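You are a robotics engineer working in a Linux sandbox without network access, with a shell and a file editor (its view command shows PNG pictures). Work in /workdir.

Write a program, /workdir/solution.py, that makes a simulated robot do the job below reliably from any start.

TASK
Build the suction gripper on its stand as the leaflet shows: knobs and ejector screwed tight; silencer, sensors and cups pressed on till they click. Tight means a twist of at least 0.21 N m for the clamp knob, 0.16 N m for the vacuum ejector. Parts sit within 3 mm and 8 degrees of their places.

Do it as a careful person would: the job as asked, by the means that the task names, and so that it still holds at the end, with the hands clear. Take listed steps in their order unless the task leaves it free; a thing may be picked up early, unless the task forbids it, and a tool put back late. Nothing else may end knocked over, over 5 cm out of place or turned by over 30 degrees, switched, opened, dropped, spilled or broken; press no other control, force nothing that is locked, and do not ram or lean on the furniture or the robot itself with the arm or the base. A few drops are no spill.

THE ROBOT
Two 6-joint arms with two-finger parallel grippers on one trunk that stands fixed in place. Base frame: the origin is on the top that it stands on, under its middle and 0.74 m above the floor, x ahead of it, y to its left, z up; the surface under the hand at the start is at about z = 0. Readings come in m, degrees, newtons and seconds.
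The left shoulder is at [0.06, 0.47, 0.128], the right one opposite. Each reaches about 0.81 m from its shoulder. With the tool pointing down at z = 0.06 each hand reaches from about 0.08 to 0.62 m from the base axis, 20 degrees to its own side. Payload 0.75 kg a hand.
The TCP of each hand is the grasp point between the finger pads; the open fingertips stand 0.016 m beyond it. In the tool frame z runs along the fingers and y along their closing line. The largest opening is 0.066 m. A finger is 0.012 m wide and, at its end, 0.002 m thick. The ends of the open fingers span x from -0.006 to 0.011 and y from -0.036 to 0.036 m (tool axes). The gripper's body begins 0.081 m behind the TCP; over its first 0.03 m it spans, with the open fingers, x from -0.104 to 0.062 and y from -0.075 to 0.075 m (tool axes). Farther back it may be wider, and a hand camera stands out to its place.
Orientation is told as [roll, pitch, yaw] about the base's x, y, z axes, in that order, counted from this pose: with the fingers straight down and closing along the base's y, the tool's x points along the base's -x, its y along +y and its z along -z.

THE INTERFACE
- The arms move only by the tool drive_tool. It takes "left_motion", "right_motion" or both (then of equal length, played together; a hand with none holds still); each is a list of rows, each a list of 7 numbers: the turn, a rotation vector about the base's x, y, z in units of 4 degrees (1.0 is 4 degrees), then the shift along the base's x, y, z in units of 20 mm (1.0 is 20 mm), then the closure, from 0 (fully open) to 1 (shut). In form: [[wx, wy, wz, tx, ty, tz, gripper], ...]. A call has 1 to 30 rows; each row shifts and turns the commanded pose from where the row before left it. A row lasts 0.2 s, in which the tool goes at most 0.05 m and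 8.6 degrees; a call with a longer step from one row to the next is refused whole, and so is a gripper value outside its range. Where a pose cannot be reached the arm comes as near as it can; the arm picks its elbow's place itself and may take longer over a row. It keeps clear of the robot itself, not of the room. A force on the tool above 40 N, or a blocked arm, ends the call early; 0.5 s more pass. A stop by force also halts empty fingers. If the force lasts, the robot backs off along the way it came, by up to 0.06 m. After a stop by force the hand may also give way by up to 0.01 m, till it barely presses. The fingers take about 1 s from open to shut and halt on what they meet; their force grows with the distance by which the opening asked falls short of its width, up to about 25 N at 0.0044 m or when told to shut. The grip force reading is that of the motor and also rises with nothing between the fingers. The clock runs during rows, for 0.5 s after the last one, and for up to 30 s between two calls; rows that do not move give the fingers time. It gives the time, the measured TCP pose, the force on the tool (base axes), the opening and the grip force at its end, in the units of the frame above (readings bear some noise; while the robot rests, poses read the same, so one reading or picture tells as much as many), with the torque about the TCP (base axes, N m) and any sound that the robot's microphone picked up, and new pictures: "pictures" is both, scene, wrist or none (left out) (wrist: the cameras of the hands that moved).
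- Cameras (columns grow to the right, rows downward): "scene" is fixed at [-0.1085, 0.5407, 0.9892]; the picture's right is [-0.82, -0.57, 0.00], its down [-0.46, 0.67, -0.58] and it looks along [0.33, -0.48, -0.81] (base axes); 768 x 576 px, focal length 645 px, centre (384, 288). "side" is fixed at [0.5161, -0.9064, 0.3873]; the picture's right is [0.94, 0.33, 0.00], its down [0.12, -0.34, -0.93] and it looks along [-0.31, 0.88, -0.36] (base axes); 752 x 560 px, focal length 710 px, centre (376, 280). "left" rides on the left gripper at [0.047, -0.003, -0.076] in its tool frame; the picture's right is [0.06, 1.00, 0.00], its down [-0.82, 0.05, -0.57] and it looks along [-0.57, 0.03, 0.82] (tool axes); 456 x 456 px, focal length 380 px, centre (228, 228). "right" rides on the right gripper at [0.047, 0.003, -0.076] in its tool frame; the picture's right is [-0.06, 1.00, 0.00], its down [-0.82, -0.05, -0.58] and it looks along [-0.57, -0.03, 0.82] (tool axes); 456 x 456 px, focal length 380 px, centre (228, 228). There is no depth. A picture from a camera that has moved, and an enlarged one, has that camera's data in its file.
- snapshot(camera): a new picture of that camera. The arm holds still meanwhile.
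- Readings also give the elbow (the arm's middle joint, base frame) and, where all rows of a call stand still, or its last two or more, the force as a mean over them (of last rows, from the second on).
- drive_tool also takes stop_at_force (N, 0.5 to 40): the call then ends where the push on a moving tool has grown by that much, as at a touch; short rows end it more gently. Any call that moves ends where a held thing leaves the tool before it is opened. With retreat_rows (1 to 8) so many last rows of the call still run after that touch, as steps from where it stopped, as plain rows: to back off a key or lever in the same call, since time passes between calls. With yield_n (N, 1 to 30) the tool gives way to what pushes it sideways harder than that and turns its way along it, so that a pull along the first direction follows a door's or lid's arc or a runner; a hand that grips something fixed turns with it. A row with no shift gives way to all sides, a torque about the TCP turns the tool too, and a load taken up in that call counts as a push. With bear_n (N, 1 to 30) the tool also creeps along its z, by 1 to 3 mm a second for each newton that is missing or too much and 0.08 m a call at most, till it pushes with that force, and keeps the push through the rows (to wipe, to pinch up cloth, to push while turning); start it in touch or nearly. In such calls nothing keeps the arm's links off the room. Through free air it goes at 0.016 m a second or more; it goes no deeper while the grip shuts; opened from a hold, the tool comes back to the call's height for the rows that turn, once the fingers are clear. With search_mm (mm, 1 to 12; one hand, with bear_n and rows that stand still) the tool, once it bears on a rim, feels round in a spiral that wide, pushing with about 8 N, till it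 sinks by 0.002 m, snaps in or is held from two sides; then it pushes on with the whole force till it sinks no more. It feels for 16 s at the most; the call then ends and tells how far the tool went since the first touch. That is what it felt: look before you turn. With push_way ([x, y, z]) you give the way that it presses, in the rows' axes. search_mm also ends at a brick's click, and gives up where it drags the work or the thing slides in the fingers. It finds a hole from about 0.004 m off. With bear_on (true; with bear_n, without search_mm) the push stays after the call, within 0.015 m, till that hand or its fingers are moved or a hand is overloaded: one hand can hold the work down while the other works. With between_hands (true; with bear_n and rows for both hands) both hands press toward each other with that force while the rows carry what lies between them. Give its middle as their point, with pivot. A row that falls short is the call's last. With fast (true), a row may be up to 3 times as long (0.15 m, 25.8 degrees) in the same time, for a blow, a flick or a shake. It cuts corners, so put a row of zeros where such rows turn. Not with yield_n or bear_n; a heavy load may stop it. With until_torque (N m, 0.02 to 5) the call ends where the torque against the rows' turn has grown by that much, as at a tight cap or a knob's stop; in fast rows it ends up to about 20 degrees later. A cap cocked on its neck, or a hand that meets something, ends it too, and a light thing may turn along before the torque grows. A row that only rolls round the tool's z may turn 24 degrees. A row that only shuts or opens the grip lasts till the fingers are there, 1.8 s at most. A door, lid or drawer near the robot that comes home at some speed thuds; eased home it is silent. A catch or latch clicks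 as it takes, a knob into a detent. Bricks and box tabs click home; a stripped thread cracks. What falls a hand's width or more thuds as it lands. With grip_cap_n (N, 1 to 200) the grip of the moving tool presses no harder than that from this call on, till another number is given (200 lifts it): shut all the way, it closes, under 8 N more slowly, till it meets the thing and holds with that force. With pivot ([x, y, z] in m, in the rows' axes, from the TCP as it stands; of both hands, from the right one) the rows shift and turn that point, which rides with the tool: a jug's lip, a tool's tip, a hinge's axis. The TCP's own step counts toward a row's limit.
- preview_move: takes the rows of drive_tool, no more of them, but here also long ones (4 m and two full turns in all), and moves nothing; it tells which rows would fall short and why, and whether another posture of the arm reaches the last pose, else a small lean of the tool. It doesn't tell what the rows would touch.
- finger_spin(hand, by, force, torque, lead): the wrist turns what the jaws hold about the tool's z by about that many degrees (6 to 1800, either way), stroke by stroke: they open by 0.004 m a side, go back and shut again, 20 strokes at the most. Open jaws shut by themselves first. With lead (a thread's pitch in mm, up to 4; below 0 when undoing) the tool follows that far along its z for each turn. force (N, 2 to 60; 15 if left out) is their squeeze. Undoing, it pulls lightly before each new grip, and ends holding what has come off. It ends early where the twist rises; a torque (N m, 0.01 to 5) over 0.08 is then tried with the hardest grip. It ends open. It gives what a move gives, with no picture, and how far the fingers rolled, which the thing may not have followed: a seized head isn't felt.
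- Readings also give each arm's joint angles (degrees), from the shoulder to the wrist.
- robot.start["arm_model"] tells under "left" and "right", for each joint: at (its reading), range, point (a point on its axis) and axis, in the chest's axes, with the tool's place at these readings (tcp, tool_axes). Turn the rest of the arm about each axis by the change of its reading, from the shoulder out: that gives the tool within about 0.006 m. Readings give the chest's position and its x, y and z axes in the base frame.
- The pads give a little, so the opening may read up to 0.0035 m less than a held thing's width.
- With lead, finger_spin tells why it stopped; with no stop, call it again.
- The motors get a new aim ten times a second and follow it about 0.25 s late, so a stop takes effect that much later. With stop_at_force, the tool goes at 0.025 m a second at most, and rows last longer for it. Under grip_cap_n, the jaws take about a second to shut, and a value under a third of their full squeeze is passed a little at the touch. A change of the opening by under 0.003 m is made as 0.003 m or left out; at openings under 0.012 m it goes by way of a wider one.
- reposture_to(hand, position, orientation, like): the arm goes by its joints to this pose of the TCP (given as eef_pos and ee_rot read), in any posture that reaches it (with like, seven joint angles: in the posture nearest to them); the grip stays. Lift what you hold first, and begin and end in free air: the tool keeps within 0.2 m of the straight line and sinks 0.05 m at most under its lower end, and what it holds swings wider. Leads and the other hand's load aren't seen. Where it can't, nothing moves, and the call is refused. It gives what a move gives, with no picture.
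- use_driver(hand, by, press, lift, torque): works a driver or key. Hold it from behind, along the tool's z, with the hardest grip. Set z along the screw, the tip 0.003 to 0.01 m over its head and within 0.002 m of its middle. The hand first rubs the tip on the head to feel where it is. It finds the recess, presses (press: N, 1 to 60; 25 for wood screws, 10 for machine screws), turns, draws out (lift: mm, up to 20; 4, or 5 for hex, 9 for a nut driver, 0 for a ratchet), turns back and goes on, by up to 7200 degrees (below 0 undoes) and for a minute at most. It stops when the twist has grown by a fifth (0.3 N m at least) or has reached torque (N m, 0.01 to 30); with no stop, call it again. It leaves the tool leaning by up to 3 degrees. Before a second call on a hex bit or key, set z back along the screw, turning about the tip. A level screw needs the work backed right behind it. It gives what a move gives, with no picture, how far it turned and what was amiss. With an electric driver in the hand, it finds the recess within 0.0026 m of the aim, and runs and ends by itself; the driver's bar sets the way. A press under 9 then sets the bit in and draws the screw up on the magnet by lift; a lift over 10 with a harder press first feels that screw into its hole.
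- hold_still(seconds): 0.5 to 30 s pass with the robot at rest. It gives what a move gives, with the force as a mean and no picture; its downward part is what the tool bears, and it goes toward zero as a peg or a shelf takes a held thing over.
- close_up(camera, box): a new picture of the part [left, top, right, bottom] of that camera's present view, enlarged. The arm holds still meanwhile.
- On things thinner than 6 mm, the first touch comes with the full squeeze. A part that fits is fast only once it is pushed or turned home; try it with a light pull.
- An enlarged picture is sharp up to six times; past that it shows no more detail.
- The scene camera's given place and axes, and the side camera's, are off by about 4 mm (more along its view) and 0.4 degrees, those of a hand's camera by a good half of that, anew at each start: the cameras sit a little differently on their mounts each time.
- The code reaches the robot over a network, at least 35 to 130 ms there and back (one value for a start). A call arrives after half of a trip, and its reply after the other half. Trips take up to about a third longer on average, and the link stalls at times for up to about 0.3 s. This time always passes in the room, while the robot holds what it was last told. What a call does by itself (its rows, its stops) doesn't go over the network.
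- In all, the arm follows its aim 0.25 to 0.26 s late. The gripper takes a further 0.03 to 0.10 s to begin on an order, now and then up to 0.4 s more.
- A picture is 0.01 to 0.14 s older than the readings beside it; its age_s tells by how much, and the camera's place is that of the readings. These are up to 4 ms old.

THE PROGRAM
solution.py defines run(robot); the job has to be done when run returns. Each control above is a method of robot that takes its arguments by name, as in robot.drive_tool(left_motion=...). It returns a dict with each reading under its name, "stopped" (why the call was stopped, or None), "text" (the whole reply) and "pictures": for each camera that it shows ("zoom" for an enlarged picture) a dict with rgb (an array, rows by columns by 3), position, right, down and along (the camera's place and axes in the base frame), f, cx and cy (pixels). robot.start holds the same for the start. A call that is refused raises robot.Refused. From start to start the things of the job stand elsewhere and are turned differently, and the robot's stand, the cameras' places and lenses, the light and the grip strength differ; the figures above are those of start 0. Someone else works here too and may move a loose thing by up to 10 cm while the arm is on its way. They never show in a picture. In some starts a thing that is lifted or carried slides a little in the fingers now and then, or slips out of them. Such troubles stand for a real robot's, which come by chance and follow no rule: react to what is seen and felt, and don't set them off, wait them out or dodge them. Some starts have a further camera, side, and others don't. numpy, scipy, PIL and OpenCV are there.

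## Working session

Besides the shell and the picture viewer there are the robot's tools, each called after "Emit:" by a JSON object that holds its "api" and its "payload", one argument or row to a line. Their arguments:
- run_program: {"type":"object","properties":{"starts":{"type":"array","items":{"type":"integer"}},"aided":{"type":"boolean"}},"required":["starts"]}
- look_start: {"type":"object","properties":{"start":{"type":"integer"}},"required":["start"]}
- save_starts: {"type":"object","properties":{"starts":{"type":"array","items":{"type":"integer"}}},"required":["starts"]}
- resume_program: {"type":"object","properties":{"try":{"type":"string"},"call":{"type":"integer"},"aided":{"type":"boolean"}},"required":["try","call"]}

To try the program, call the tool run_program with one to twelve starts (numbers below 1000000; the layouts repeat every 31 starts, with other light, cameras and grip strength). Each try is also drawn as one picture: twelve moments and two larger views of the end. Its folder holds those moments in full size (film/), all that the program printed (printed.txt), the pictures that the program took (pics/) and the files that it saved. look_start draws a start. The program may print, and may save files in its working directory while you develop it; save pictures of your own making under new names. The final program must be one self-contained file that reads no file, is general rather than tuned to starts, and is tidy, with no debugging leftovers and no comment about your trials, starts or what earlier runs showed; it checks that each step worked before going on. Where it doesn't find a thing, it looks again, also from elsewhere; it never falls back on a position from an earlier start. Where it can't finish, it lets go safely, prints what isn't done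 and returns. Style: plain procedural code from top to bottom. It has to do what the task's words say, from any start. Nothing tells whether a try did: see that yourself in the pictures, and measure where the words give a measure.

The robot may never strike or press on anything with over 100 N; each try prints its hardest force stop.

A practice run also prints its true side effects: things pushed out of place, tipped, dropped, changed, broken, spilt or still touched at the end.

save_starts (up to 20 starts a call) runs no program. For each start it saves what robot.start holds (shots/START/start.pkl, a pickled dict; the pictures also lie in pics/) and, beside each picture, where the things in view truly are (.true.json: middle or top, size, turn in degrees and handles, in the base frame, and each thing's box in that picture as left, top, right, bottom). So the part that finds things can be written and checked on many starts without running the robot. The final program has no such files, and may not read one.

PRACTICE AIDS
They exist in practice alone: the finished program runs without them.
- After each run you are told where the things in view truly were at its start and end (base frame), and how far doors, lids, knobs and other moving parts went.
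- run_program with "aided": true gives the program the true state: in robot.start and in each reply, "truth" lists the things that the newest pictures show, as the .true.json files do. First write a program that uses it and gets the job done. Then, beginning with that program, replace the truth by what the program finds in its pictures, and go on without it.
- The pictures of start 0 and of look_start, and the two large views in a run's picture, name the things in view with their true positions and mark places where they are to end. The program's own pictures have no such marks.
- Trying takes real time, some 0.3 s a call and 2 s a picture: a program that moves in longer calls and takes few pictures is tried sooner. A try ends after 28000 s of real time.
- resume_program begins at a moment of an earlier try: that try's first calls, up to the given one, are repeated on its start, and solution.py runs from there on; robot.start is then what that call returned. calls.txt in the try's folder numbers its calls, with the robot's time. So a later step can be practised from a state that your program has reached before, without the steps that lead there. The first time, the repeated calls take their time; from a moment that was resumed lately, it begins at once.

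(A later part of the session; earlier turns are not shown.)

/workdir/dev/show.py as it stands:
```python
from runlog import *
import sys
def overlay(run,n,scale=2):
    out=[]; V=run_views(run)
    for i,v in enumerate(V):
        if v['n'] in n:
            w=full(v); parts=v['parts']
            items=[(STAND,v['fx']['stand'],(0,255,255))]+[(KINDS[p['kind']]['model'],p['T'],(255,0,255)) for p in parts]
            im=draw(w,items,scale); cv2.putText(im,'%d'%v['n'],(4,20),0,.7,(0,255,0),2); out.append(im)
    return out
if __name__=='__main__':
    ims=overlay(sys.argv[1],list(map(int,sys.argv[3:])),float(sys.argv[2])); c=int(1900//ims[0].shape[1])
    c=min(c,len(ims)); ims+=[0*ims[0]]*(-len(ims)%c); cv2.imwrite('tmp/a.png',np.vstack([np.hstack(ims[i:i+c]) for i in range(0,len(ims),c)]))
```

```bash
cd /workdir && cat src/d_models.py src/e_parts.py src/f_room.py src/k_plan.py
```

```text
# ---------------------------------------------------------------- the fixtures, the parts and the hand (mm)

STAND = shape(
    block("grey", 0, 12, 79.1, 124.1) + rod("black", 12, 35.1, 30.9) + block("white", 11, 12.2, 6.6, 60, -68, 0)[:1] + oblong(12.2, 6.6, 60, -68, 0)
    + [i for s in PAIR for i in lathe("steel", [(35.1, 3.9), (44, 3.9), (46.1, 2.5)], 0, 21 * s)
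       + block("black", 12, 35.8, 14.8, 9.8, 0, 85 * s)]
    + [i for s in PAIR for t in PAIR for i in rod("black", 12, 55.5, 6.8, 58 * t, 85 * s)
       + [("ring", 68 * t, 113 * s, 12.8, 4.5)]])
TRAY = shape(
    block("wood", 0, 14, 90, 120) + [("ring", 81 * t, 111 * s, 15, 4.5) for s in PAIR for t in PAIR]
    + [i for y in (-90, -30, 30, 90) for i in rod("steel", 14, 20, 2.7, -65, y) + rod("steel", 14, 22, 4.2, 0, y)]
    + rod("steel", 14, 19.3, 2.7, 65, 30) + rod("steel", 14, 20.4, 4, 65, 90)
    + [("ring", 65, y, 14, 5.75) for y in (-90, -30)])
LEAFLET = shape(loop([(0, -209, 2), (0, 209, 2), (150.6, 209, 262.3), (150.6, -209, 262.3)]))
LEAFLET_BULK = [(shape(block("white", 0, 302, 6, 211, 5, 0)), pose(R=rot_y(30 * DEG))),
                (shape(block("white", 0, 12, 110, 211, 115, 0) + block("white", 0, 110, 60, 211, 135, 0)), pose())]
TRUNK = shape(rod("robot", 0, 45, 56) + rod("robot", 45, 110, 46) + rod("robot", 110, 800, 30, -8, 0)
              + [i for s in PAIR for i in rod("robot", 0, 12, 104, 60, 470 * s) + rod("robot", 12, 78, 56, 60, 470 * s)
                 + rod("robot", 78, 160, 42, 60, 470 * s) + block("robot", 0, 45, 80, 52, -60, 470 * s)])


def finger_edges(width):
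    return shape([line for s in PAIR for y in [s * width / MM / 2] for line in (
        ("line", 9, y, 16, -1.4, y, 16), ("line", 9, y, 16, 17.4, y + 2.24 * s, -12),
        ("line", -1.4, y, 16, -10.4, y + 2.24 * s, -12))])


def finger_corners(width, s):
    corners = np.array([(9, 0, 16), (-1.4, 0, 16), (9, 2, 16), (23, 5, -36), (25, 5, -46), (25, 22, -46),
                        (19, 18, -24), (-27, 5, -40), (-27, 22, -40), (-20, 5, -75), (20, 5, -60), (20, 22, -60)])
    return (corners * MM + [0, width / 2, 0]) * [1, s, 1]


def finger_cloud():
    """Points on one finger, y counted from its gripping face."""
    points = []
    for back in (0, 3, 6, 10, 14, 19, 25, 32, 40, 48, 56, 66, 78, 90):
        low, high = (-1.4 - 0.45 * back, 9 + 0.28 * back) if back < 60 else (-27, 27) if back < 70 else (-20, 20)
        for x in np.linspace(low, high, 4 if back < 12 else 6):
            points += [(x, 0.08 * min(back, 60), 16 - back), (x, min(1.5 + 0.42 * back, 23), 16 - back)]
    return np.array(points) * MM


FINGER = finger_cloud()
PALM = np.array([(x, y, -92, 12) for x in (-8, 8) for y in range(-66, 67, 12)]
                + [(x, y, -101, 6) for x in (-30, 30) for y in range(-60, 61, 15)]
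                + [(52, 0, -84, 14), (38, 0, -93, 8), (-8, 0, -130, 36), (-8, 0, -165, 36), (0, 0, -200, 40)]
                + [(x, y, z, 11) for x, z in ((-101, -112), (-109, -126), (-86, -122), (-72, -133), (-55, -142))
                   for y in (-15, 0, 15)]) * MM


def spots(model, colour):
    """Points spread over those faces of a shape that have one colour."""
    points = []
    for hull, paint in zip(model["hulls"], model["colour"]):
        low, high = hull[:16:2], hull[16::2]
        if paint == colour:
            rings = 1 + int(min(high[0, 2] - low[0, 2], 0.025) / 0.005)
            points += [low + (k + 0.5) / rings * (high - low) for k in range(rings)]
            points += [end.mean(0) + s * (end - end.mean(0))[k::2] for end in (low, high) for k, s in enumerate((0.6, 0.85))]
    return np.unique(np.vstack(points).round(6), axis=0) if points else np.zeros((0, 3))


def holds(leans, heights, depths, swivel=0):
    """Ways to hold a part: the fingers' lean against its axis, the height on the axis, the depth from the
    fingertips, and the hand's swivel (90 degrees: by the end faces)."""
    return [(lean * DEG, height * MM, depth * MM, swivel * DEG)
            for lean in sorted({s * a for a in leans for s in PAIR}) for height in heights for depth in depths]


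def part_kind(items, count, colour, rests, width, entry, usual, spare=(), bulk=None, spins=None):
    """A kind of part. It stands on z = 0 as it is built in; rests are the tilts at which it can lie (degrees);
    entry is how far it goes onto its seat; the spare holds are for getting it out of a tight place;
    spins are the turns about its axis that leave it the same, if it is not round."""
    model = shape(items)
    bulk = shape(bulk) if bulk else model
    return {"model": model, "bulk": bulk, "skin": outline(bulk, np.ones(3), 6 * MM)[0], "count": count,
            "spots": {paint: spots(bulk, paint) for paint in (colour, "brass")}, "colour": colour,
            "rests": np.array(rests) * DEG, "width": width * MM, "entry": entry * MM, "spins": spins,
            "holds": usual, "spare": list(spare)}


KINDS = {
    "spine": part_kind(
        block("silver", 0, 20, 15, 108) + lathe("steel", [(20, 4.5), (31.3, 4.5), (32, 3.8)])
        + [i for s in PAIR for i in lathe("steel", [(20, 3.95), (45, 3.95), (46, 2.95)], 0, 85 * s)
           + [("ring", 0, 44 * s, 20, 5)] + block("silver", 20, 24.9, 15, 2.45, 0, 67.5 * s)
           + block("silver", 20, 24.9, 15, 2.45, 0, 102.5 * s)],
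        1, "silver", [0], 30, 10, holds((0, 15, 30), [12], (8, 5)), holds([45], [12], [5]), spins=(np.pi / 2, -np.pi / 2)),
    "cross arm": part_kind(
        block("blue", 0, 12, 73, 13) + [("ring", 0, 0, 12, 4.45)]
        + [i for x in (-58, 58) for i in lathe("steel", [(16, 4.95), (41.9, 4.95), (43, 3.85)], x)
           + lathe("brass", [(43, 3.5), (49.7, 3.5), (51, 2.35)], x) + [("cone", x, 0, 12, 16, 8.2, 8.2, "steel")]],
        2, "blue", [0], 26, 26, holds([0], [10], [6]) + holds([15], [10], [4.7]) + holds([30], [10], [4]),
        spins=(0, np.pi)),
    "knob": part_kind(
        rod("brass", 0, 9.5, 8.1) + star(9.5, 14) + star(18.5, 14) + star(20, 12.6)
        + [("ring", 0, 0, 20, 4.75), ("cone", 0, 0, 9.5, 18.5, 12.9, 12.9, "black")]
        + [("cone", 11.4 * np.cos(a), 11.4 * np.sin(a), 9.5, 18.5, 3.6, 3.6, "black") for a in np.arange(6) * np.pi / 3],
        2, "black", [0, 54, 90, 180], 29, 14,
        holds([0], [14], (8, 5)) + holds((25, 45), [14], (6, 4)) + holds([135], [13], [2.5]),
        holds([0], [16], [2.5]) + holds((70, 90, 110, 160), [14], [3]),
        bulk=rod("brass", 0, 9.5, 8.1) + rod("black", 9.5, 20, 15)),
    "ejector": part_kind(
        lathe("red", [(0, 13.9), (14.4, 13.9), (29.3, 13.9), (30, 13.2)]) + [("ring", 0, 0, 0, 5.5)]
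        + lathe("brass", [(30, 3.5), (37, 3.5), (38, 2.6)]),
        1, "red", [90, 0], 28, 12, holds([0], [20], (11, 6)) + holds((40, 45, 50, 90), [16], (8, 5)),
        holds((60, 90, 120), (7, 15, 23), [5]) + holds([90], [19], [8], 90)),
    "silencer": part_kind(
        lathe("white", [(0, 9), (22, 9), (24, 7)]) + [("ring", 0, 0, 0, 4.7)],
        1, "white", [90, 0, 180], 18, 8, holds((0, 20), [15], (8, 5)) + holds((45, 52, 60, 90, 135), [14], (5, 3.5)),
        holds((60, 90, 120), (5, 18), [4]) + holds([90], [12], [6], 90)),
    "sensor": part_kind(
        lathe("brass", [(0, 3.7), (1.3, 5), (11, 5)]) + rod("steel", 11, 41, 8)
        + lathe("orange", [(41, 8), (52, 8), (53, 7)])[1:],
        2, "orange", [90], 16, 11,
        holds((0, 20), [44], [9]) + holds((45, 52, 60), [41], (4.5, 3.5)) + holds((70, 90, 110), [30], [4.5]),
        holds((60, 90, 120), (16, 22, 38, 47), [4]) + holds([90], [26.5], [5], 90)),
    "spring": part_kind(
        rod("yellow", 1.5, 24.5, 8.45) + [("ring", 0, 0, z, 5.3) for z in (0.5, 25.5)],
        4, "yellow", [0, 90], 17, 35, holds((0, 20, 35), [16], (9, 5)) + holds((45, 52, 60, 90), [14], (4.5, 3.5)),
        holds((0, 30), [21], [4]) + holds((60, 90, 120), (6, 20), [4]) + holds([90], [13], [6], 90),
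        bulk=rod("yellow", 0, 26, 8.6)),
    "cup": part_kind(
        lathe("green", [(0, 8.7), (10, 9), (12, 15), (14, 16), (16.1, 14.3), (24, 17.5)]) + [("ring", 0, 0, 0, 4.6)],
        4, "green", [0, 59, 82, 150, 180], 34, 8,
        holds((0, 15, 30, 45, 60), [19], (9, 6)) + holds([90], [17], [2.5]) + holds((125, 140), [3.5], [4]),
        holds((0, 30, 60, 90, 120), [19], [4])),
}


def middle(part):
    return apply(part["T"], KINDS[part["kind"]]["model"]["middle"])


def tilt_of(T):
    return angle(T[:3, 2], EZ)


def level_at(p):
    """The height of what lies under a point: the stand's plate, the tray or the table."""
    for T, half, top in ((S["stand"], (0.08, 0.125), 0.012), (S["tray"], (0.09, 0.12), 0.014)):
        if (abs(apply(inv(T), p)[:2]) < half).all():
            return top
    return 0.0


def resting(kind, p, yaw, tilt):
    """The pose of a part that lies with its middle over a point."""
    R = rot_z(yaw) @ rot_y(tilt)
    centre = R @ KINDS[kind]["model"]["middle"]
    return pose((p[0] - centre[0], p[1] - centre[1], level_at(p) - (KINDS[kind]["skin"] @ R[2]).min()), R)

# ---------------------------------------------------------------- clearances

PARKED = {"left": np.array([0.33, 0.51, 0.27]), "right": np.array([0.33, -0.51, 0.27])}
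# The robot keeps its hands out of these zones round its arms' feet and its trunk.
KEEP_OUT = shape([i for s in PAIR for i in rod("robot", -60, 85, 112, 60, 470 * s)]
                 + rod("robot", -60, 110, 76) + rod("robot", 110, 800, 55, -8, 0))


def other_side(side):
    return "left" if side == "right" else "right"


def fixtures():
    return [(STAND, S["stand"]), (TRAY, S["tray"])]


def furniture():
    return [(TRUNK, pose())] + [(model, S["leaflet"] @ T) for model, T in LEAFLET_BULK]


def placed_shape(part):
    return KINDS[part["kind"]]["bulk"], part["T"]


def solids(things):
    """All cones and boxes of some placed shapes: centres, axes, half sizes, roundness and reach."""
    centres, axes, halves, rounds = [], [], [], []
    for model, T in things:
        for rows, is_round in ((model["cone"], True), (model["box"], False)):
            half = rows[:, 4:].max(1, initial=0)[:, None] * [1, 1] if is_round else rows[:, 4:]
            centres.append(apply(T, np.c_[rows[:, :2], rows[:, 2:4].mean(1)]))
            halves.append(np.c_[half, (rows[:, 3] - rows[:, 2]) / 2])
            axes += [T[:3, :3]] * len(rows)
            rounds += [is_round] * len(rows)
    centres, axes, halves = np.vstack(centres), np.array(axes), np.vstack(halves)
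    return centres, axes, halves, np.array(rounds), np.einsum("mij,mj->mi", abs(axes), halves)


OWN_ZONES = solids([(KEEP_OUT, pose())])


def others_than(*but):
    """The parts that are not in a hand, except the given ones."""
    return [p for p in S["parts"] if all(p is not b for b in (*but, *S["held"].values()))]


def room(*but, more=()):
    """Everything that a hand has to keep off, except the given parts."""
    return solids(fixtures() + furniture() + [placed_shape(p) for p in [*others_than(*but), *more]])


def distance(space, P, radius=0.0, far=0.03):
    """The least gap between balls round the points P and the solids of a room."""
    centres, axes, halves, rounds, reach = space
    pad = far + np.max(radius)
    near = ((centres + reach > P.min(0) - pad) & (centres - reach < P.max(0) + pad)).all(1)
    if not near.any():
        return far
    local = abs((P[None] - centres[near, None]) @ axes[near])
    out = local - halves[near, None]
    rings = rounds[near]
    out[rings, :, 0] = np.hypot(local[rings, :, 0], local[rings, :, 1]) - halves[near][rings, :1]
    out[rings, :, 1] = -1
    gaps = np.sqrt((np.maximum(out, 0) ** 2).sum(2)) + np.minimum(out.max(2), 0)
    return min(far, float((gaps - radius).min()))


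def finger_points(width):
    one = FINGER + [0, width / 2, 0]
    return np.vstack([one, one * [1, -1, 1]])


def finger_gap(space, T, width):
    return distance(space, apply(T, finger_points(width)))


def body_gap(space, side, T, q):
    """The least gap of the hand's body and the forearm to the room, the table, the upper arm and the other hand."""
    elbow, wrist = apply(S["base"][side], arm_points(q))
    palm, radius = apply(T, PALM[:, :3]), PALM[:, 3]
    forearm = wrist + np.linspace(0.15, 1, 7)[:, None] * (elbow - wrist)
    upper = SHOULDER[side] + np.linspace(0.15, 0.7, 6)[:, None] * (elbow - SHOULDER[side])
    other = PARKED[other_side(side)] + 0.11 * EZ
    return min(distance(space, palm, radius), distance(space, forearm, 0.035), (palm[:, 2] - radius).min(),
               (np.linalg.norm(palm[:, None] - upper, axis=2) - radius[:, None]).min() - 0.03,
               (np.linalg.norm(palm - other, axis=1) - radius).min() - 0.13)


def own_gap(T, width):
    """How far the hand stays outside the robot's own zones."""
    return min(finger_gap(OWN_ZONES, T, width), distance(OWN_ZONES, apply(T, PALM[:, :3]), PALM[:, 3]))


def reach(side, T, spare=3 * DEG):
    """Joint angles for a true tool pose, if the arm gets there with room to spare."""
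    q = inverse(side, T)
    if q is None or q[2] < 29 * DEG or q[4] < 18 * DEG:
        return None
    read = q - S["offsets"][side]
    return q if (read > Q_LOW + spare).all() and (read < Q_HIGH - spare).all() else None


# ---------------------------------------------------------------- choosing grasps

# The leaflet's steps: the kind of part, the step that carries it (None: the stand) and its place there (mm).
STEPS = ([("spine", None, (0, 0, 36))]
         + [("cross arm", 0, (0, 85 * s, 20)) for s in PAIR] + [("knob", 0, (0, 85 * s, 32)) for s in PAIR]
         + [("ejector", 0, (0, 0, 20)), ("silencer", 5, (0, 0, 30))] + [("sensor", 0, (0, 44 * s, 9)) for s in PAIR]
         + [(kind, arm, (58 * s, 0, z)) for kind, z in (("spring", 16), ("cup", 43)) for arm in (1, 2) for s in PAIR])
SCREWED, PRESSED = ("knob", "ejector"), ("silencer", "sensor", "cup")
SPOTS = np.array([(x, y, 0) for x in np.arange(0.07, 0.52, 0.02) for y in np.arange(-0.46, 0.47, 0.02)])
RELAY = 3.0    # the cost of setting a part down and taking it again, against that of an awkward grasp


def seat_pose(step):
    _, carrier, place = STEPS[step]
    under = S["stand"] if carrier is None else S["built"][carrier]["T"] if carrier in S["built"] else seat_pose(carrier)
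    return under @ pose(np.array(place) * MM)


def still_to_come():
    return [{"kind": STEPS[step][0], "T": seat_pose(step)} for step in range(len(STEPS)) if step not in S["built"]]


def hold_pose(kind, hold, spin=0.0):
    """A part's pose in the tool's frame."""
    lean, height, depth, swivel = hold
    across = 0 if kind in SCREWED and lean == 0 else 3.8 * MM
    return pose((across, 0, 0.016 - depth), rot_z(swivel) @ rot_y(np.pi - lean) @ rot_z(spin)) @ pose((0, 0, -height))


def endways(in_hand):
    return abs(in_hand[1, 2]) > 0.7


def span(kind, in_hand):
    """A part's width between the fingers."""
    if endways(in_hand):
        return np.ptp(KINDS[kind]["skin"][:, 2])
    by_neck = kind == "cup" and apply(inv(in_hand), [0.004, 0, 0.012])[2] < 0.009
    return 0.018 if by_neck else KINDS[kind]["width"]


def levelled(kind, T):
    """The same pose of a round part, turned about its axis till its y is level."""
    if KINDS[kind]["spins"] or tilt_of(T) < 0.2 or tilt_of(T) > np.pi - 0.2:
        return T
    return pose(T[:3, 3], rot_z(np.arctan2(T[1, 2], T[0, 2])) @ rot_y(tilt_of(T)))


def spins_of(kind, T, hold):
    """The turns about a lying part's axis from which a hold can be taken, each with its cost."""
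    if KINDS[kind]["spins"]:
        return [(spin, 0) for spin in KINDS[kind]["spins"]]
    if abs(T[2, 2]) > 0.98:
        return [(spin * DEG, 0) for spin in range(0, 360, 60 if kind == "knob" else 15)]
    cants = (0, 25, -25) if hold in KINDS[kind]["spare"] else (0,)
    return [((spin + cant) * DEG, abs(cant) / 40) for spin in (0, 180) for cant in cants]


def lowest(kind, T):
    return apply(T, KINDS[kind]["skin"])[:, 2].min()


def hand_cost(space, side, T, widths, floor, rise=0.03, graze=0.0, leeway=0.0):
    """How awkward it is to have the hand at a pose and to get there, and the best opening; None if it can't be.
    The fingers' sloping backs may graze things by so much; leeway is taken off all margins."""
    spare = 3 * DEG - 8 * leeway
    q = reach(side, T, spare)
    if q is None or any(reach(side, near, spare) is None for near in (shifted(T, rise * EZ), backed(T, 0.05 - 8 * leeway))):
        return None
    if apply(T, finger_points(widths[0]))[:, 2].min() < floor + 0.4 * MM - leeway:
        return None
    body = min(body_gap(space, side, T, q), body_gap(space, side, backed(T, 0.05), q))
    if body < 0.004 - leeway:
        return None
    gaps, own = [], min(own_gap(T, widths[-1]), own_gap(backed(T, 0.05), widths[-1]) + 0.005) + leeway
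    for width in widths:
        points = np.vstack([apply(backed(T, back), finger_points(width)) for back in (0, 0.018)])
        points[:, 2] = np.maximum(points[:, 2], floor + 0.009)
        gaps.append(min(distance(space, points) + graze + leeway / 2, 0.007, 0.3 * own + 0.002))
    if max(gaps) < 0.3 * MM:
        return None
    failed = sum(s == side and alike_poses(T, tried, 0.015, 12 * DEG) for s, tried in S["failed"])
    strain = 4 * failed + max(0, 42 * DEG - q[2]) * 3 + max(0, 35 * DEG - q[4]) * 3 + 0.1 * abs(q[5]) + 0.1 * abs(q[3])
    return 0.002 / max(gaps) + 0.008 / body + strain, widths[int(np.argmax(gaps))]


def best_pick(space, side, kind, T, hold, near=None):
    """The handiest way to take a lying part by a hold: cost, its pose in the hand and the opening. None if there is none."""
    T = levelled(kind, T)
    floor = lowest(kind, T)
    options = []
    for spin, cost in spins_of(kind, T, hold):
        in_hand = hold_pose(kind, hold, spin)
        widths = np.minimum(span(kind, in_hand) + np.array([15, 10, 6]) * MM, OPEN)
        found = hand_cost(space, side, T @ inv(in_hand), widths, floor, graze=2 * MM * (hold in KINDS[kind]["spare"]))
        if found:
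            apart = 0 if near is None else np.linalg.norm(rotvec(near @ in_hand @ inv(T)))
            options.append((found[0] + cost + apart, in_hand, found[1]))
    return min(options, key=lambda o: o[0], default=None)


def best_put(space, side, kind, in_hand, targets, rise=0.03, leeway=0.0):
    """The handiest of some poses to bring a held part to: cost, that pose and the opening to let go with."""
    options, widths = [], span(kind, in_hand) + np.array([12, 7]) * MM
    for T in targets:
        found = hand_cost(space, side, T @ inv(in_hand), widths, lowest(kind, T), rise, leeway=leeway)
        if found:
            options.append((found[0], T, found[1]))
    return min(options, key=lambda o: o[0], default=None)


def put_as_held(side, targets, rise=0.03):
    """The same for a part as it has come to lie in the hand, with smaller margins if need be."""
    part, space = S["held"][side], room()
    return (best_put(space, side, part["kind"], part["in_hand"], targets, rise)
            or best_put(space, side, part["kind"], part["in_hand"], targets, rise, 3 * MM))


def turned(kind, T):
    """All poses that leave a part the same as at T."""
    return [T @ pose(R=rot_z(a)) for a in ((0, np.pi) if KINDS[kind]["spins"] else np.arange(0, 360, 15) * DEG)]


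def alike(kind, T, in_hand):
    """The poses like T in which a held part can be set down."""
    if abs(T[2, 2]) > 0.98:
        return turned(kind, T)
    if endways(in_hand):
        return [T @ pose(R=rot_z(-np.arctan2(in_hand[2, 1], in_hand[2, 0])))]
    closing = in_hand[1, :3]
    return [T @ pose(R=rot_z(a + np.arctan2(closing[0], closing[1]))) for a in (0, np.pi)]


def hold_cost(kind, hold):
    if hold in KINDS[kind]["spare"]:
        return 6 + 2 * hold[3] + 100 * abs(hold[1] - KINDS[kind]["model"]["middle"][2])
    deepest = max(h[2] for h in KINDS[kind]["holds"] if h[:2] == hold[:2])
    return 1.5 * abs(hold[0]) + (0.8 if hold[2] < deepest else 0)


def first_spin(kind):
    return (KINDS[kind]["spins"] or (0,))[0]


def finishes(step):
    """The hands and holds that can bring a part to its seat, each with its cost."""
    kind = STEPS[step][0]
    space, out = room(), []
    for side in SIDES:
        for hold in KINDS[kind]["holds"]:
            if abs(hold[0]) <= (0 if kind in SCREWED else 61 * DEG):
                put = best_put(space, side, kind, hold_pose(kind, hold, first_spin(kind)), turned(kind, seat_pose(step)),
                               KINDS[kind]["entry"] + 0.025)
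                if put:
                    out.append((put[0] + hold_cost(kind, hold), side, hold))
    return sorted(out)


def any_grasp(kind):
    return sorted((hold_cost(kind, hold), side, hold) for side in SIDES for hold in KINDS[kind]["holds"]
                  if abs(hold[0]) <= 61 * DEG)


def best_way(space, kind, T, ends, bar=1e3):
    """The cheapest pick that suits one of some (cost, hand, hold): a plan, or None."""
    best = None
    for cost, side, hold in ends:
        if cost + 0.5 >= (best["cost"] if best else bar):
            break
        pick = best_pick(space, side, kind, T, hold)
        if pick and cost + pick[0] < (best["cost"] if best else bar):
            best = {"cost": cost + pick[0], "side": side, "hold": hold, "in_hand": pick[1], "width": pick[2]}
    return best


def lay_downs(kind, spot, tilt):
    if tilt == 0 and not KINDS[kind]["spins"]:
        return [resting(kind, spot, 0, 0)]
    return [resting(kind, spot, yaw * DEG, tilt) for yaw in range(0, 180 if tilt == 0 else 360, 30)]


def free_spots(part, sides):
    """Clear places on the table that the given hands reach, the handiest first."""
    space = room(part, more=still_to_come())
    wanted = KINDS[part["kind"]]["width"] / 2 + 0.035
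    out = []
    for spot in SPOTS:
        far = [np.linalg.norm((spot - SHOULDER[side])[:2]) for side in sides]
        if max(far) < 0.66 and min(far) > 0.24:
            gap = distance(space, spot[None] + 0.008 * EZ, far=wanted)
            if gap > wanted - 0.022:
                out.append((40 * (wanted - gap) + sum(12 * max(0, f - 0.5) for f in far)
                            + np.linalg.norm(spot - middle(part)) + np.linalg.norm(spot - S["stand"][:3, 3]), spot))
    return [spot for _, spot in sorted(out, key=lambda o: o[0])]


def best_relay(part, ends, bar=1e3):
    """The cheapest way to set a part down where one of some (cost, hand, hold) can take it: a plan, or None."""
    kind = part["kind"]
    here, clear, later = room(), room(part), room(part, more=still_to_come())
    picks = []
    for group in ("holds", "spare"):
        if not picks or picks[0][0] > 3.5:
            found = [(side, hold, best_pick(here, side, kind, part["T"], hold)) for side in SIDES for hold in KINDS[kind][group]]
            picks += [(pick[0] + 0.4 * hold_cost(kind, hold), side, hold, pick) for side, hold, pick in found if pick]
            picks.sort(key=lambda p: p[0])
    best = None
    for tilt in ([0.0] if 0 in KINDS[kind]["rests"] else []) + ([np.pi / 2] if not KINDS[kind]["spins"] else []):
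        for giver, taker in {(p[1], e[1]) for p in picks for e in ends}:
            tried, hits = [], 0
            for spot in free_spots(part, {giver, taker}):
                if hits >= 2 or len(tried) >= 14:
                    break
                if any(np.linalg.norm(spot - other) < 0.03 for other in tried):
                    continue
                tried.append(spot)
                for T in lay_downs(kind, spot, tilt):
                    limit = (best["cost"] if best else bar) - RELAY - picks[0][0] - 0.5 - tilt
                    if distance(later, apply(T, KINDS[kind]["skin"])) < 0.01:
                        continue
                    then = best_way(later, kind, T, [e for e in ends if e[1] == taker], limit)
                    for cost, side, hold, pick in picks if then else ():
                        put = side == giver and best_put(clear, side, kind, pick[1], alike(kind, T, pick[1]))
                        if put:
                            hits += 1
                            cost += put[0] + then["cost"] + RELAY + tilt
                            if cost < (best["cost"] if best else bar):
                                best = {"cost": cost, "side": side, "hold": hold, "in_hand": pick[1], "width": pick[2],
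                                        "spot": T}
                            break
    return best


def plan_to_clear(part):
    plan = best_relay(part, any_grasp(part["kind"]))
    return plan and dict(plan, part=part)


def plan_to_make_room(shapes, but):
    """A plan that takes away the nearest loose part round some placed shapes, or None."""
    space = solids(shapes)
    gaps = [(distance(space, apply(p["T"], KINDS[p["kind"]]["skin"]), far=0.05), p) for p in loose() if p is not but]
    plans = (plan_to_clear(p) for gap, p in sorted(gaps, key=lambda g: g[0]) if gap < 0.04)
    return next((plan for plan in plans if plan), None)


def plan_for(step):
    """Which part to take for a step, how, and whether to set it down on the way: a plan, or None."""
    kind, ends, space = STEPS[step][0], finishes(step), room()
    if not ends:
        return plan_to_make_room([(KINDS[kind]["bulk"], seat_pose(step))], None)
    parts = sorted(loose(kind), key=lambda p: -p["merit"])[:sum(p["kind"] == kind for p in still_to_come())]
    best = None
    for part in parts:
        plan = best_way(space, kind, part["T"], ends, best["cost"] if best else 1e3)
        best = dict(plan, part=part) if plan else best
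    for goal in (ends, any_grasp(kind)):
        for part in parts:
            if not best or goal is ends and best["cost"] > RELAY + ends[0][0] + 1.7:
                plan = best_relay(part, goal, best["cost"] if best else 1e3)
                best = dict(plan, part=part) if plan else best
    for part in parts:
        best = best or plan_to_make_room([placed_shape(part)], part)
    return best


def hemmed_in(part):
    """Whether a part lies where the growing gripper would cover it or keep the hands from it."""
    kind, later = part["kind"], still_to_come()
    if (abs(apply(inv(S["stand"]), middle(part))[:2]) > (0.14, 0.18)).any() or KINDS[kind]["spins"]:
        return False
    near = distance(solids([placed_shape(p) for p in later]), apply(part["T"], KINDS[kind]["skin"])) < 0.012
    return near or best_way(room(more=later), kind, part["T"], any_grasp(kind), 3.2 + tilt_of(part["T"])) is None
```

```bash
cd /workdir && cat dev/n.sh dev/tr.sh dev/hook.py; grep -n "" runs/020_start32/notes.txt | awk -F: '{ $1=""; print }' | awk '$1>=505 && $1<=560' | cut -c1-200 | head -90
```

```text
#!/bin/bash
# brief notes of a run
grep -v -E "^ *[0-9]+ +[0-9.]+ (feel|seat|at|back|closer|grasp|checkpoint|roll|STOPPED drive_tool stopped in row [0-9]+ .[a-z]+ hand.: (it sank|the torque))" /workdir/runs/$1/notes.txt | sed -E 's/(left|right) joints allow[^|]*\|//; s/the (left|right) tool went since the first touch/went/; s/stopped in row 2 \((left|right) hand\): //' | cut -c1-${2:-170}
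#!/bin/bash
# troubles of a run, compactly
for d in /workdir/runs/$1_start*; do echo "== ${d##*_}"; awk '/=== STEP/{s=$5} /TROUBLE|GONE|UNSURE|FAILED|CAPPED|Error|END/{ $2=""; t=substr($0,1,75); k=t; sub(/^[0-9]+ +/,"",k); if(k==last){n++} else { if(n) printf " x%d",n+1; n=0; printf "\n s%s %s",s,t; last=k} } END{ if(n) printf " x%d",n+1; print ""}' $d/notes.txt | grep -v "^$" | grep -v "KeyError"; done

# ---- development hooks (not part of the final program)
import pickle as _pk, os as _os, traceback as _tb
_LOG=open('log.pkl','wb'); _TXT=open('notes.txt','w'); _N=[0]; _call=call
CAP=[2300,9]
def note(*a):
    if a[0] in('TROUBLE','GONE'): CAP[1]-=1
    print('%4d %6.1f'%(_N[0],S['reply']['clock']),*[np.round(x,2).tolist() if isinstance(x,np.ndarray) else round(float(x),3) if isinstance(x,(float,np.floating)) else x for x in a],file=_TXT,flush=True)
def _state(): return dict({k:v for k,v in S.items() if k not in('robot','reply','views')},last={k:v for k,v in S['reply'].items() if k!='pictures'})
def call(name,**k):
    if S['reply']['clock']>CAP[0] or CAP[1]<0: note('CAPPED'); CAP[:]=[1e9,99]; raise KeyError('cap')
    r=_call(name,**k); _N[0]+=1
    if 'truth' in r and r['truth']: S['truth']=r['truth']
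    _pk.dump(('call',_N[0],name,k,{a:b for a,b in r.items() if a!='pictures'},{s:S['at'][s] for s in SIDES},{s:S['lead'][s].copy() for s in SIDES}),_LOG); _LOG.flush()
    if r.get('stopped'): note('STOPPED',name,r['stopped'])
    for key in r:
        if 'sound' in key or 'heard' in key: note('SOUND',name,key,r[key])
    return r
_hv=hand_view
def hand_view(side,picture,masked=True):
    v=_hv(side,picture,masked); v['n']=_N[0]
    _pk.dump(('view',_N[0],{k:v[k] for k in('T','f','c','side','q','tool','arms')},opening(side),np.array(picture['position']),[{a:b for a,b in p.items()} for p in S['parts']],{k:S[k] for k in('stand','tray','leaflet')}),_LOG); _LOG.flush()
    return v
_follow=follow
def follow(side,path,rest=0,**o):
    r=_follow(side,path,rest,**o)
    _pk.dump(('follow',_N[0],side,np.array(path),S['q'][side]+S['offsets'][side],bool(S['held'][side])),_LOG)
    return r
def checkpoint(): _pk.dump((_state(),_N[0]),open('cp_%d.pkl'%_N[0],'wb')); note('checkpoint')
def restore(robot,path):
    st,n=_pk.load(open(path,'rb')); S.update(st); S['robot']=robot; S['reply']=robot.start if 'left_eef_pos' in robot.start else st['last']; _N[0]=n; S.setdefault("snaps",0)
def told(r):
    import re
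    return ' | '.join(l for l in r['text'].split('\n') if not re.match(r'(left_|right_|chest|clock|truth)',l))[:600]
def go(steps):
    import resource
    bad=[]
    for step in steps:
        checkpoint(); note('=== STEP',step,STEPS[step][0],'cpu',time.process_time(),'MB',resource.getrusage(0).ru_maxrss//1024)
        try:
            if not build(step): note('UNSURE',step); bad.append((step,'unsure'))
        except RuntimeError:
            note('FAILED',_tb.format_exc()[-300:]); checkpoint(); bad.append((step,'failed'))
            if step<3 or any(S['held'].values()) or len(bad)>2: break
    for side in SIDES: park(side)
    note('END',bad); print('END',bad,'snaps',S['snaps'])
  505  824.9 at 1.5 [-0.73, -2.22, 12.45] 0.434
  506  825.9 lower 8.0 [0.65, 1.63, 12.95] [0.5, 1.0, 1.1]
  509  827.5 feel sensor agree 0.44 shift [-0.25, -0.18, 0.38] turn [0.23, -0.07, 0.04]
  509  827.5 seat 0.703 116 [0.07, 0.13, -0.1] [-0.08, -0.06, 0.04]
  510  828.5 at 4.0 [1.12, -0.55, 14.01] 0.103
  511  829.2 at 2.8 [0.46, -1.79, 14.08] 0.335
  512  829.9 at 2.0 [0.21, 0.4, 14.31] 0.282
  513  831.1 lower 8.0 [0.26, 2.34, 12.76] [-0.6, 1.2, 1.6]
  516  832.8 feel sensor agree 0.421 shift [-0.1, -0.18, 0.0] turn [0.17, 0.02, 0.02]
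  516  832.8 seat 0.613 122 [-0.01, -0.05, -0.01] [-0.06, -0.03, 0.04]
  517  833.9 at 4.0 [0.17, 0.65, 17.74] 0.247
  518  834.8 at 2.8 [-0.0, -0.19, 15.84] 0.159
  519  835.6 at 2.0 [-0.06, -0.24, 14.13] 0.058
  520  836.7 lower 8.0 [-0.01, 0.91, 9.36] [-0.2, 1.0, 4.6]
  521  837.7 lower 4.5 [1.64, 1.64, 9.06] [0.5, 1.8, 8.9]
  524  839.9 feel sensor agree 0.427 shift [0.05, -0.31, 1.31] turn [-0.06, 0.46, -0.18]
  524  839.9 seat 0.613 145 [0.05, -0.28, -0.17] [-0.03, -0.03, 0.01]
  525  841.0 at 4.0 [0.12, 1.02, 18.1] 0.598
  526  842.0 at 2.8 [-0.36, 0.43, 17.55] 0.433
  527  843.0 at 2.0 [-0.54, -0.52, 13.01] 0.216
  528  843.8 at 1.5 [-0.41, -0.8, 11.6] 0.396
  529  844.8 lower 8.0 [1.65, 1.7, 9.32] [0.3, 2.1, 1.9]
  530  845.8 lower 4.5 [1.85, 1.24, 8.07] [0.2, -0.9, 4.2]
  531  846.9 lower 0.0 [4.88, 2.39, 7.08] [0.9, 0.9, 10.7]
  534  848.8 feel sensor agree 0.615 shift [0.67, 0.04, 1.54] turn [-1.66, 1.36, -0.86]
  534  848.8 seat 0.692 138 [-0.22, 0.58, -0.16] [-0.07, -0.03, -0.12]
  535  849.8 at 4.0 [-0.95, 1.45, 17.4] 0.42
  536  850.7 at 2.8 [-0.96, 1.2, 17.07] 0.349
  537  851.7 at 2.0 [0.58, 0.56, 14.93] 0.271
  538  852.4 at 1.5 [0.33, -0.98, 12.83] 0.187
  539  853.4 lower 8.0 [0.68, -0.92, 8.74] [-0.7, 0.1, 1.4]
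  540  854.3 lower 4.5 [0.87, -0.04, 4.6] [0.2, 1.4, 1.8]
  541  855.3 lower 0.0 [0.41, -0.42, 0.51] [1.4, 1.7, 1.5]
  543  855.3 feel sensor agree 0.34 shift [-0.58, -0.14, 0.55] turn [-0.42, -0.53, -0.33]
  543  855.3 seat 0.704 99 [0.08, -0.39, -0.02] [-0.01, -0.05, 0.07]
  543  855.3 seen 6 0.85 0.372 0.046
  546  858.4 measure sensor 0.31 0.0 [-0.55, -1.79, 1.07] [-2.17, 1.5, -0.0]
  548  864.7 measure sensor 0.307 0.357 [0.22, -1.28, -2.37] [0.13, 0.19, 0.0]
  550  870.1 measure sensor 0.091 0.0 [-0.66, -1.37, -1.04] [-0.39, 1.22, 0.0]
  550  870.1 GONE
  550  870.1 checkpoint
  550  870.1 plan sensor right 60 0.005 3.48 False
  553  879.5 examine sensor [533.81, -449.98, 9.39] 90.135 merit 0.927 agree 0.886 moved [1.25, 0.22, 1.92]
  554  881.1 closer 0.849 [0.28, -0.28, -0.29] (np.float64(1.0), np.float64(1.0))
  557  884.0 grasp miss [-0.21, -0.5, -0.3] [-3.4, -0.7, 1.9]
  558  884.9 gripped 14.9 28.1 [-0.39, -0.17, 0.3]
  559  886.2 feel sensor agree 0.873 shift [-0.06, -0.13, 0.27] turn [-0.12, 0.02, -0.23]
```

```bash
cd /workdir && python3 dev/show.py runs/020_start32 1 541 542 543 545 546 548 550 2>&1 | tail -3; ls runs/020_start32/pics | sed -n 1,400p | awk -F_ '$1>=538 && $1<=552' | head -30
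```

```text
538_right.json
538_right.png
539_zoom.json
539_zoom.png
541_right.json
541_right.png
542_zoom.json
542_zoom.png
550_right.json
550_right.png
551_zoom.json
551_zoom.png
```

View /workdir/tmp/a.png

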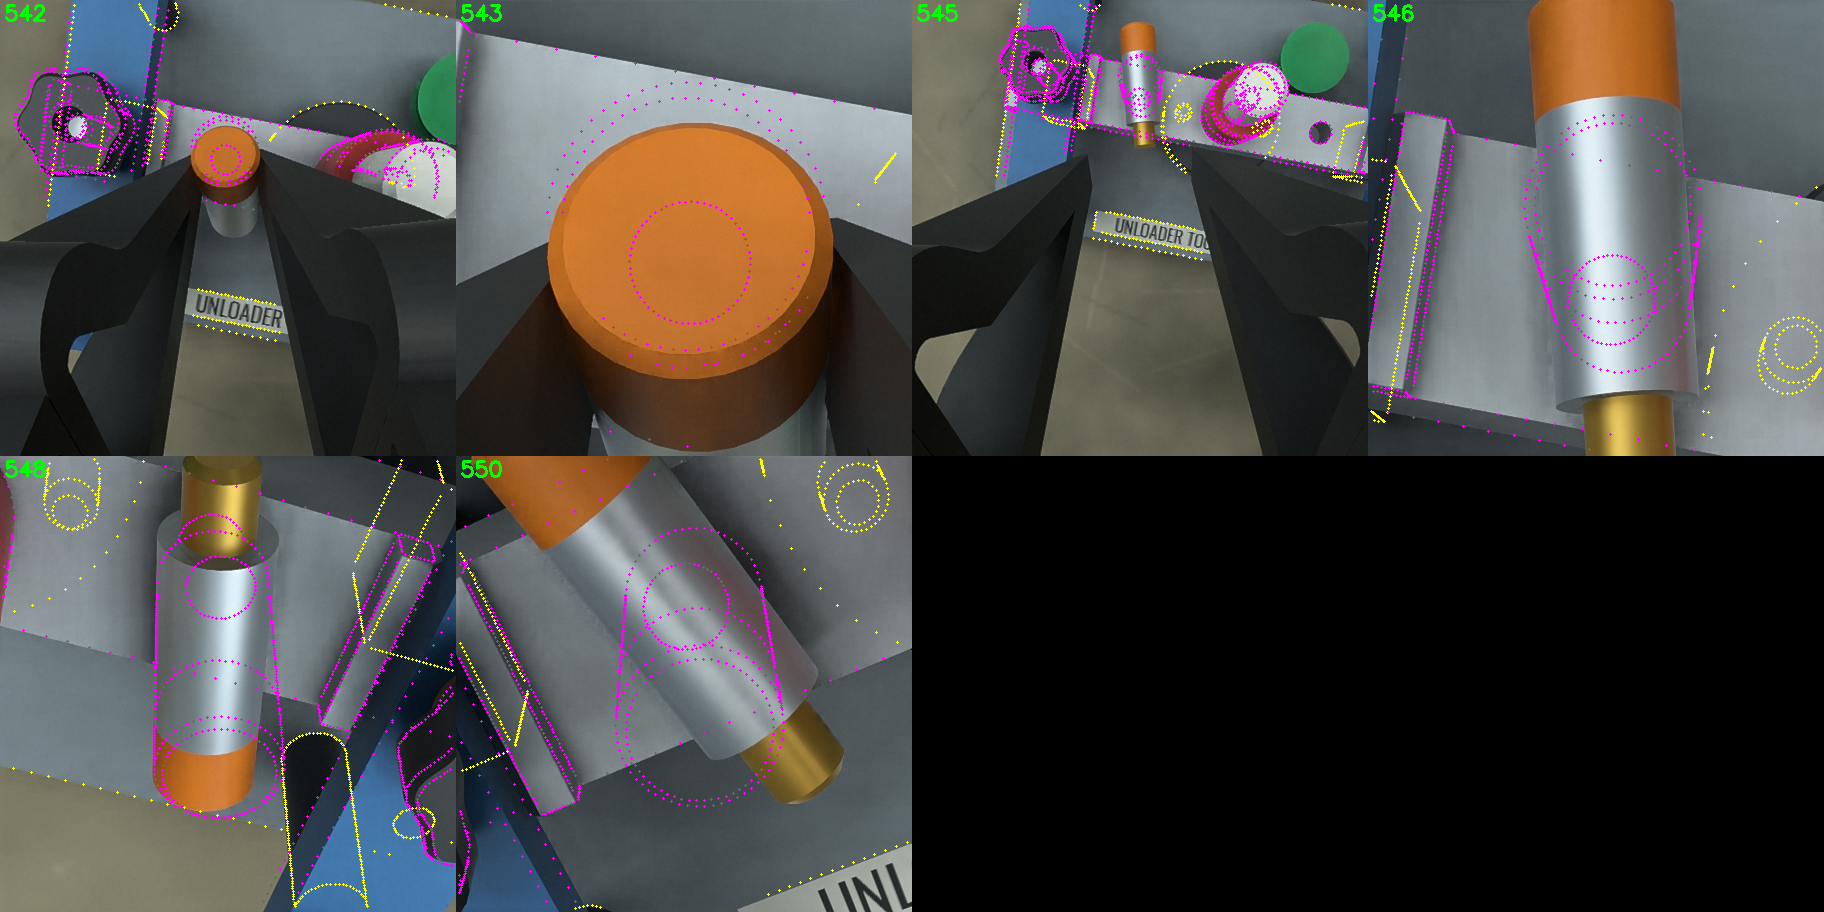

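```bash
cd /workdir && cat > dev/ep.py <<'E'
import sys,glob,re,ast
rows=[]
for d in sorted(sum([glob.glob('/workdir/runs/%s_start*'%r) for r in sys.argv[1].split(',')],[])):
    try: L=open(d+'/notes.txt').read().split('\n')
    except: continue
    ep=None; out=[]
    for l in L:
        w=l.split()
        if len(w)<3 or not w[0].isdigit(): continue
        if w[2]=='plan':
            m=re.match(r'(.*?) (left|right) (-?\d+) ',' '.join(w[3:])+' ')
            ep=dict(kind=m.group(1),side=m.group(2)[0],lean=int(m.group(3)),n=int(w[0]),taps=[],res='',relay='False' not in l); out.append(ep)
        elif ep and w[2]=='lower':
            h=float(w[3]); v=ast.literal_eval(re.findall(r'\[.*?\]',l)[0])
            if not ep['taps'] or h>=ep['taps'][-1][0]: ep['taps'].append([h,v,v])
            else: ep['taps'][-1][0]=h; ep['taps'][-1][2]=v
        elif ep and w[2] in('TROUBLE','GONE'): ep['res']+=' '+' '.join(w[3:])[-18:] if w[2]=='TROUBLE' else ' GONE'
    for e in out:
        if e['kind'] in sys.argv[2].split(',') and (e['taps'] or e['res']): print(d.split('/')[-1].replace('start',''),e['n'],e['kind'],e['side'],e['lean'],'taps',len(e['taps']),[round(t[2][2]) for t in e['taps']][:14],e['res'][:60])
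E
python3 dev/ep.py 020 sensor; python3 dev/ep.py 020 silencer; grep -h "=== STEP" runs/020_start38/notes.txt | cut -c1-70
```

```text
020_31 408 sensor r 45 taps 1 [4] 
020_31 447 sensor l 52 taps 2 [10, 3] 
020_32 467 sensor r 45 taps 7 [1, 11, 13, 13, 9, 7, 1]  GONE
020_32 550 sensor r 60 taps 12 [10, 10, 9, 10, 10, 10, 10, 10, 10, 10, 10, 10]  not go on its seat
020_32 665 sensor l 60 taps 1 [-6]  GONE an take the sensor an take the sensor an take the sens
020_33 455 sensor r 45 taps 12 [1, 9, 9, 9, 8, 8, 7, 7, 7, 7, 7, 6]  not go on its seat
020_33 574 sensor r 45 taps 12 [10, 1, 9, 8, 8, 8, 8, 8, 8, 8, 8, 7]  not go on its seat
020_33 703 sensor l 45 taps 6 [1, 9, 10, 10, 10, 1] 
020_33 813 sensor r -90 taps 0 []  d not be picked up
020_33 845 sensor r -60 taps 12 [10, 10, 10, 11, 10, 11, 12, 12, 11, 10, 10, 11]  not go on its seat
020_33 964 sensor r 45 taps 0 []  ed out of the hand
020_33 975 sensor r 60 taps 12 [13, 13, 13, 13, 13, 13, 13, 13, 13, 14, 14, 13]  not go on its seat
020_33 1086 sensor l 60 taps 12 [14, 15, 14, 14, 15, 14, 15, 14, 14, 15, 14, 14]  not go on its seat
020_33 1194 sensor l 60 taps 12 [13, 14, 14, 14, 14, 13, 14, 14, 13, 14, 13, 14]  not go on its seat
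020_34 454 sensor r 45 taps 12 [1, 10, 10, 9, 9, 9, 9, 9, 7, 7, 6, 6]  GONE
020_34 589 sensor r 45 taps 5 [1, 9, 8, 7, 4]  GONE an take the sensor an take the sensor an take the sens
020_36 415 sensor r -52 taps 10 [10, 10, 11, 11, 10, 10, 10, 10, 11, 1] 
020_36 558 sensor r 45 taps 4 [11, 10, 10, 1] 
020_38 459 sensor r 45 taps 1 [1] 
020_38 505 sensor r 52 taps 4 [10, 10, 11, 1] 
020_39 452 sensor r 52 taps 2 [11, 2] 
020_39 516 sensor r 45 taps 7 [12, 2, 13, 12, 12, 11, 2] 
020_42 475 sensor r 52 taps 3 [10, 11, 4] 
020_42 550 sensor r 45 taps 2 [10, 3] 
020_43 502 sensor r 45 taps 4 [1, 9, 7, 5]  GONE
020_43 561 sensor r 45 taps 4 [11, 11, 10, 1]  an take the sensor an take the sensor an take the sensor an
020_55 478 sensor r -52 taps 1 [1] 
020_55 537 sensor r 60 taps 0 []  ed out of the hand
020_55 546 sensor r -52 taps 0 []  ed out of the hand
020_55 580 sensor r 45 taps 1 [1] 
020_31 360 silencer r 60 taps 2 [6, 4] 
020_32 416 silencer l -60 taps 2 [6, 2] 
020_33 414 silencer r 45 taps 1 [1] 
020_34 394 silencer r 52 taps 1 [1] 
020_36 360 silencer r 45 taps 1 [1] 
020_38 412 silencer l 60 taps 2 [8, 1] 
020_39 393 silencer r 45 taps 3 [7, 7, 2] 
020_42 417 silencer r 45 taps 1 [1] 
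020_43 385 silencer r 90 taps 0 []  pped: out of reach
020_43 388 silencer r -90 taps 0 []  pped: out of reach
020_43 391 silencer r -120 taps 0 []  w the measured one
020_43 392 silencer r 60 taps 0 []  pped: out of reach
020_43 416 silencer l 45 taps 0 []  y for the left arm
020_43 418 silencer r 45 taps 7 [6, 6, 7, 6, 7, 6, 2] 
020_55 417 silencer r -52 taps 1 [1] 
  35  117.6 === STEP 0 spine cpu 10.833 MB 116
  90  222.6 === STEP 1 cross arm cpu 30.346 MB 124
 109  250.0 === STEP 2 cross arm cpu 31.218 MB 124
 134  286.3 === STEP 3 knob cpu 32.205 MB 124
 217  422.5 === STEP 4 knob cpu 33.894 MB 124
 320  588.9 === STEP 5 ejector cpu 37.727 MB 124
 412  733.1 === STEP 6 silencer cpu 40.54 MB 124
 459  792.7 === STEP 7 sensor cpu 42.917 MB 124
 505  864.3 === STEP 8 sensor cpu 45.444 MB 124
 575  958.1 === STEP 9 spring cpu 48.806 MB 124
 604  990.6 === STEP 10 spring cpu 51.247 MB 124
 713 1094.3 === STEP 11 spring cpu 56.659 MB 124
 743 1133.0 === STEP 12 spring cpu 59.725 MB 124
 791 1181.6 === STEP 13 cup cpu 64.033 MB 124
 833 1246.5 === STEP 14 cup cpu 67.178 MB 124
 892 1322.8 === STEP 15 cup cpu 70.985 MB 124
 961 1407.4 === STEP 16 cup cpu 74.422 MB 124
```

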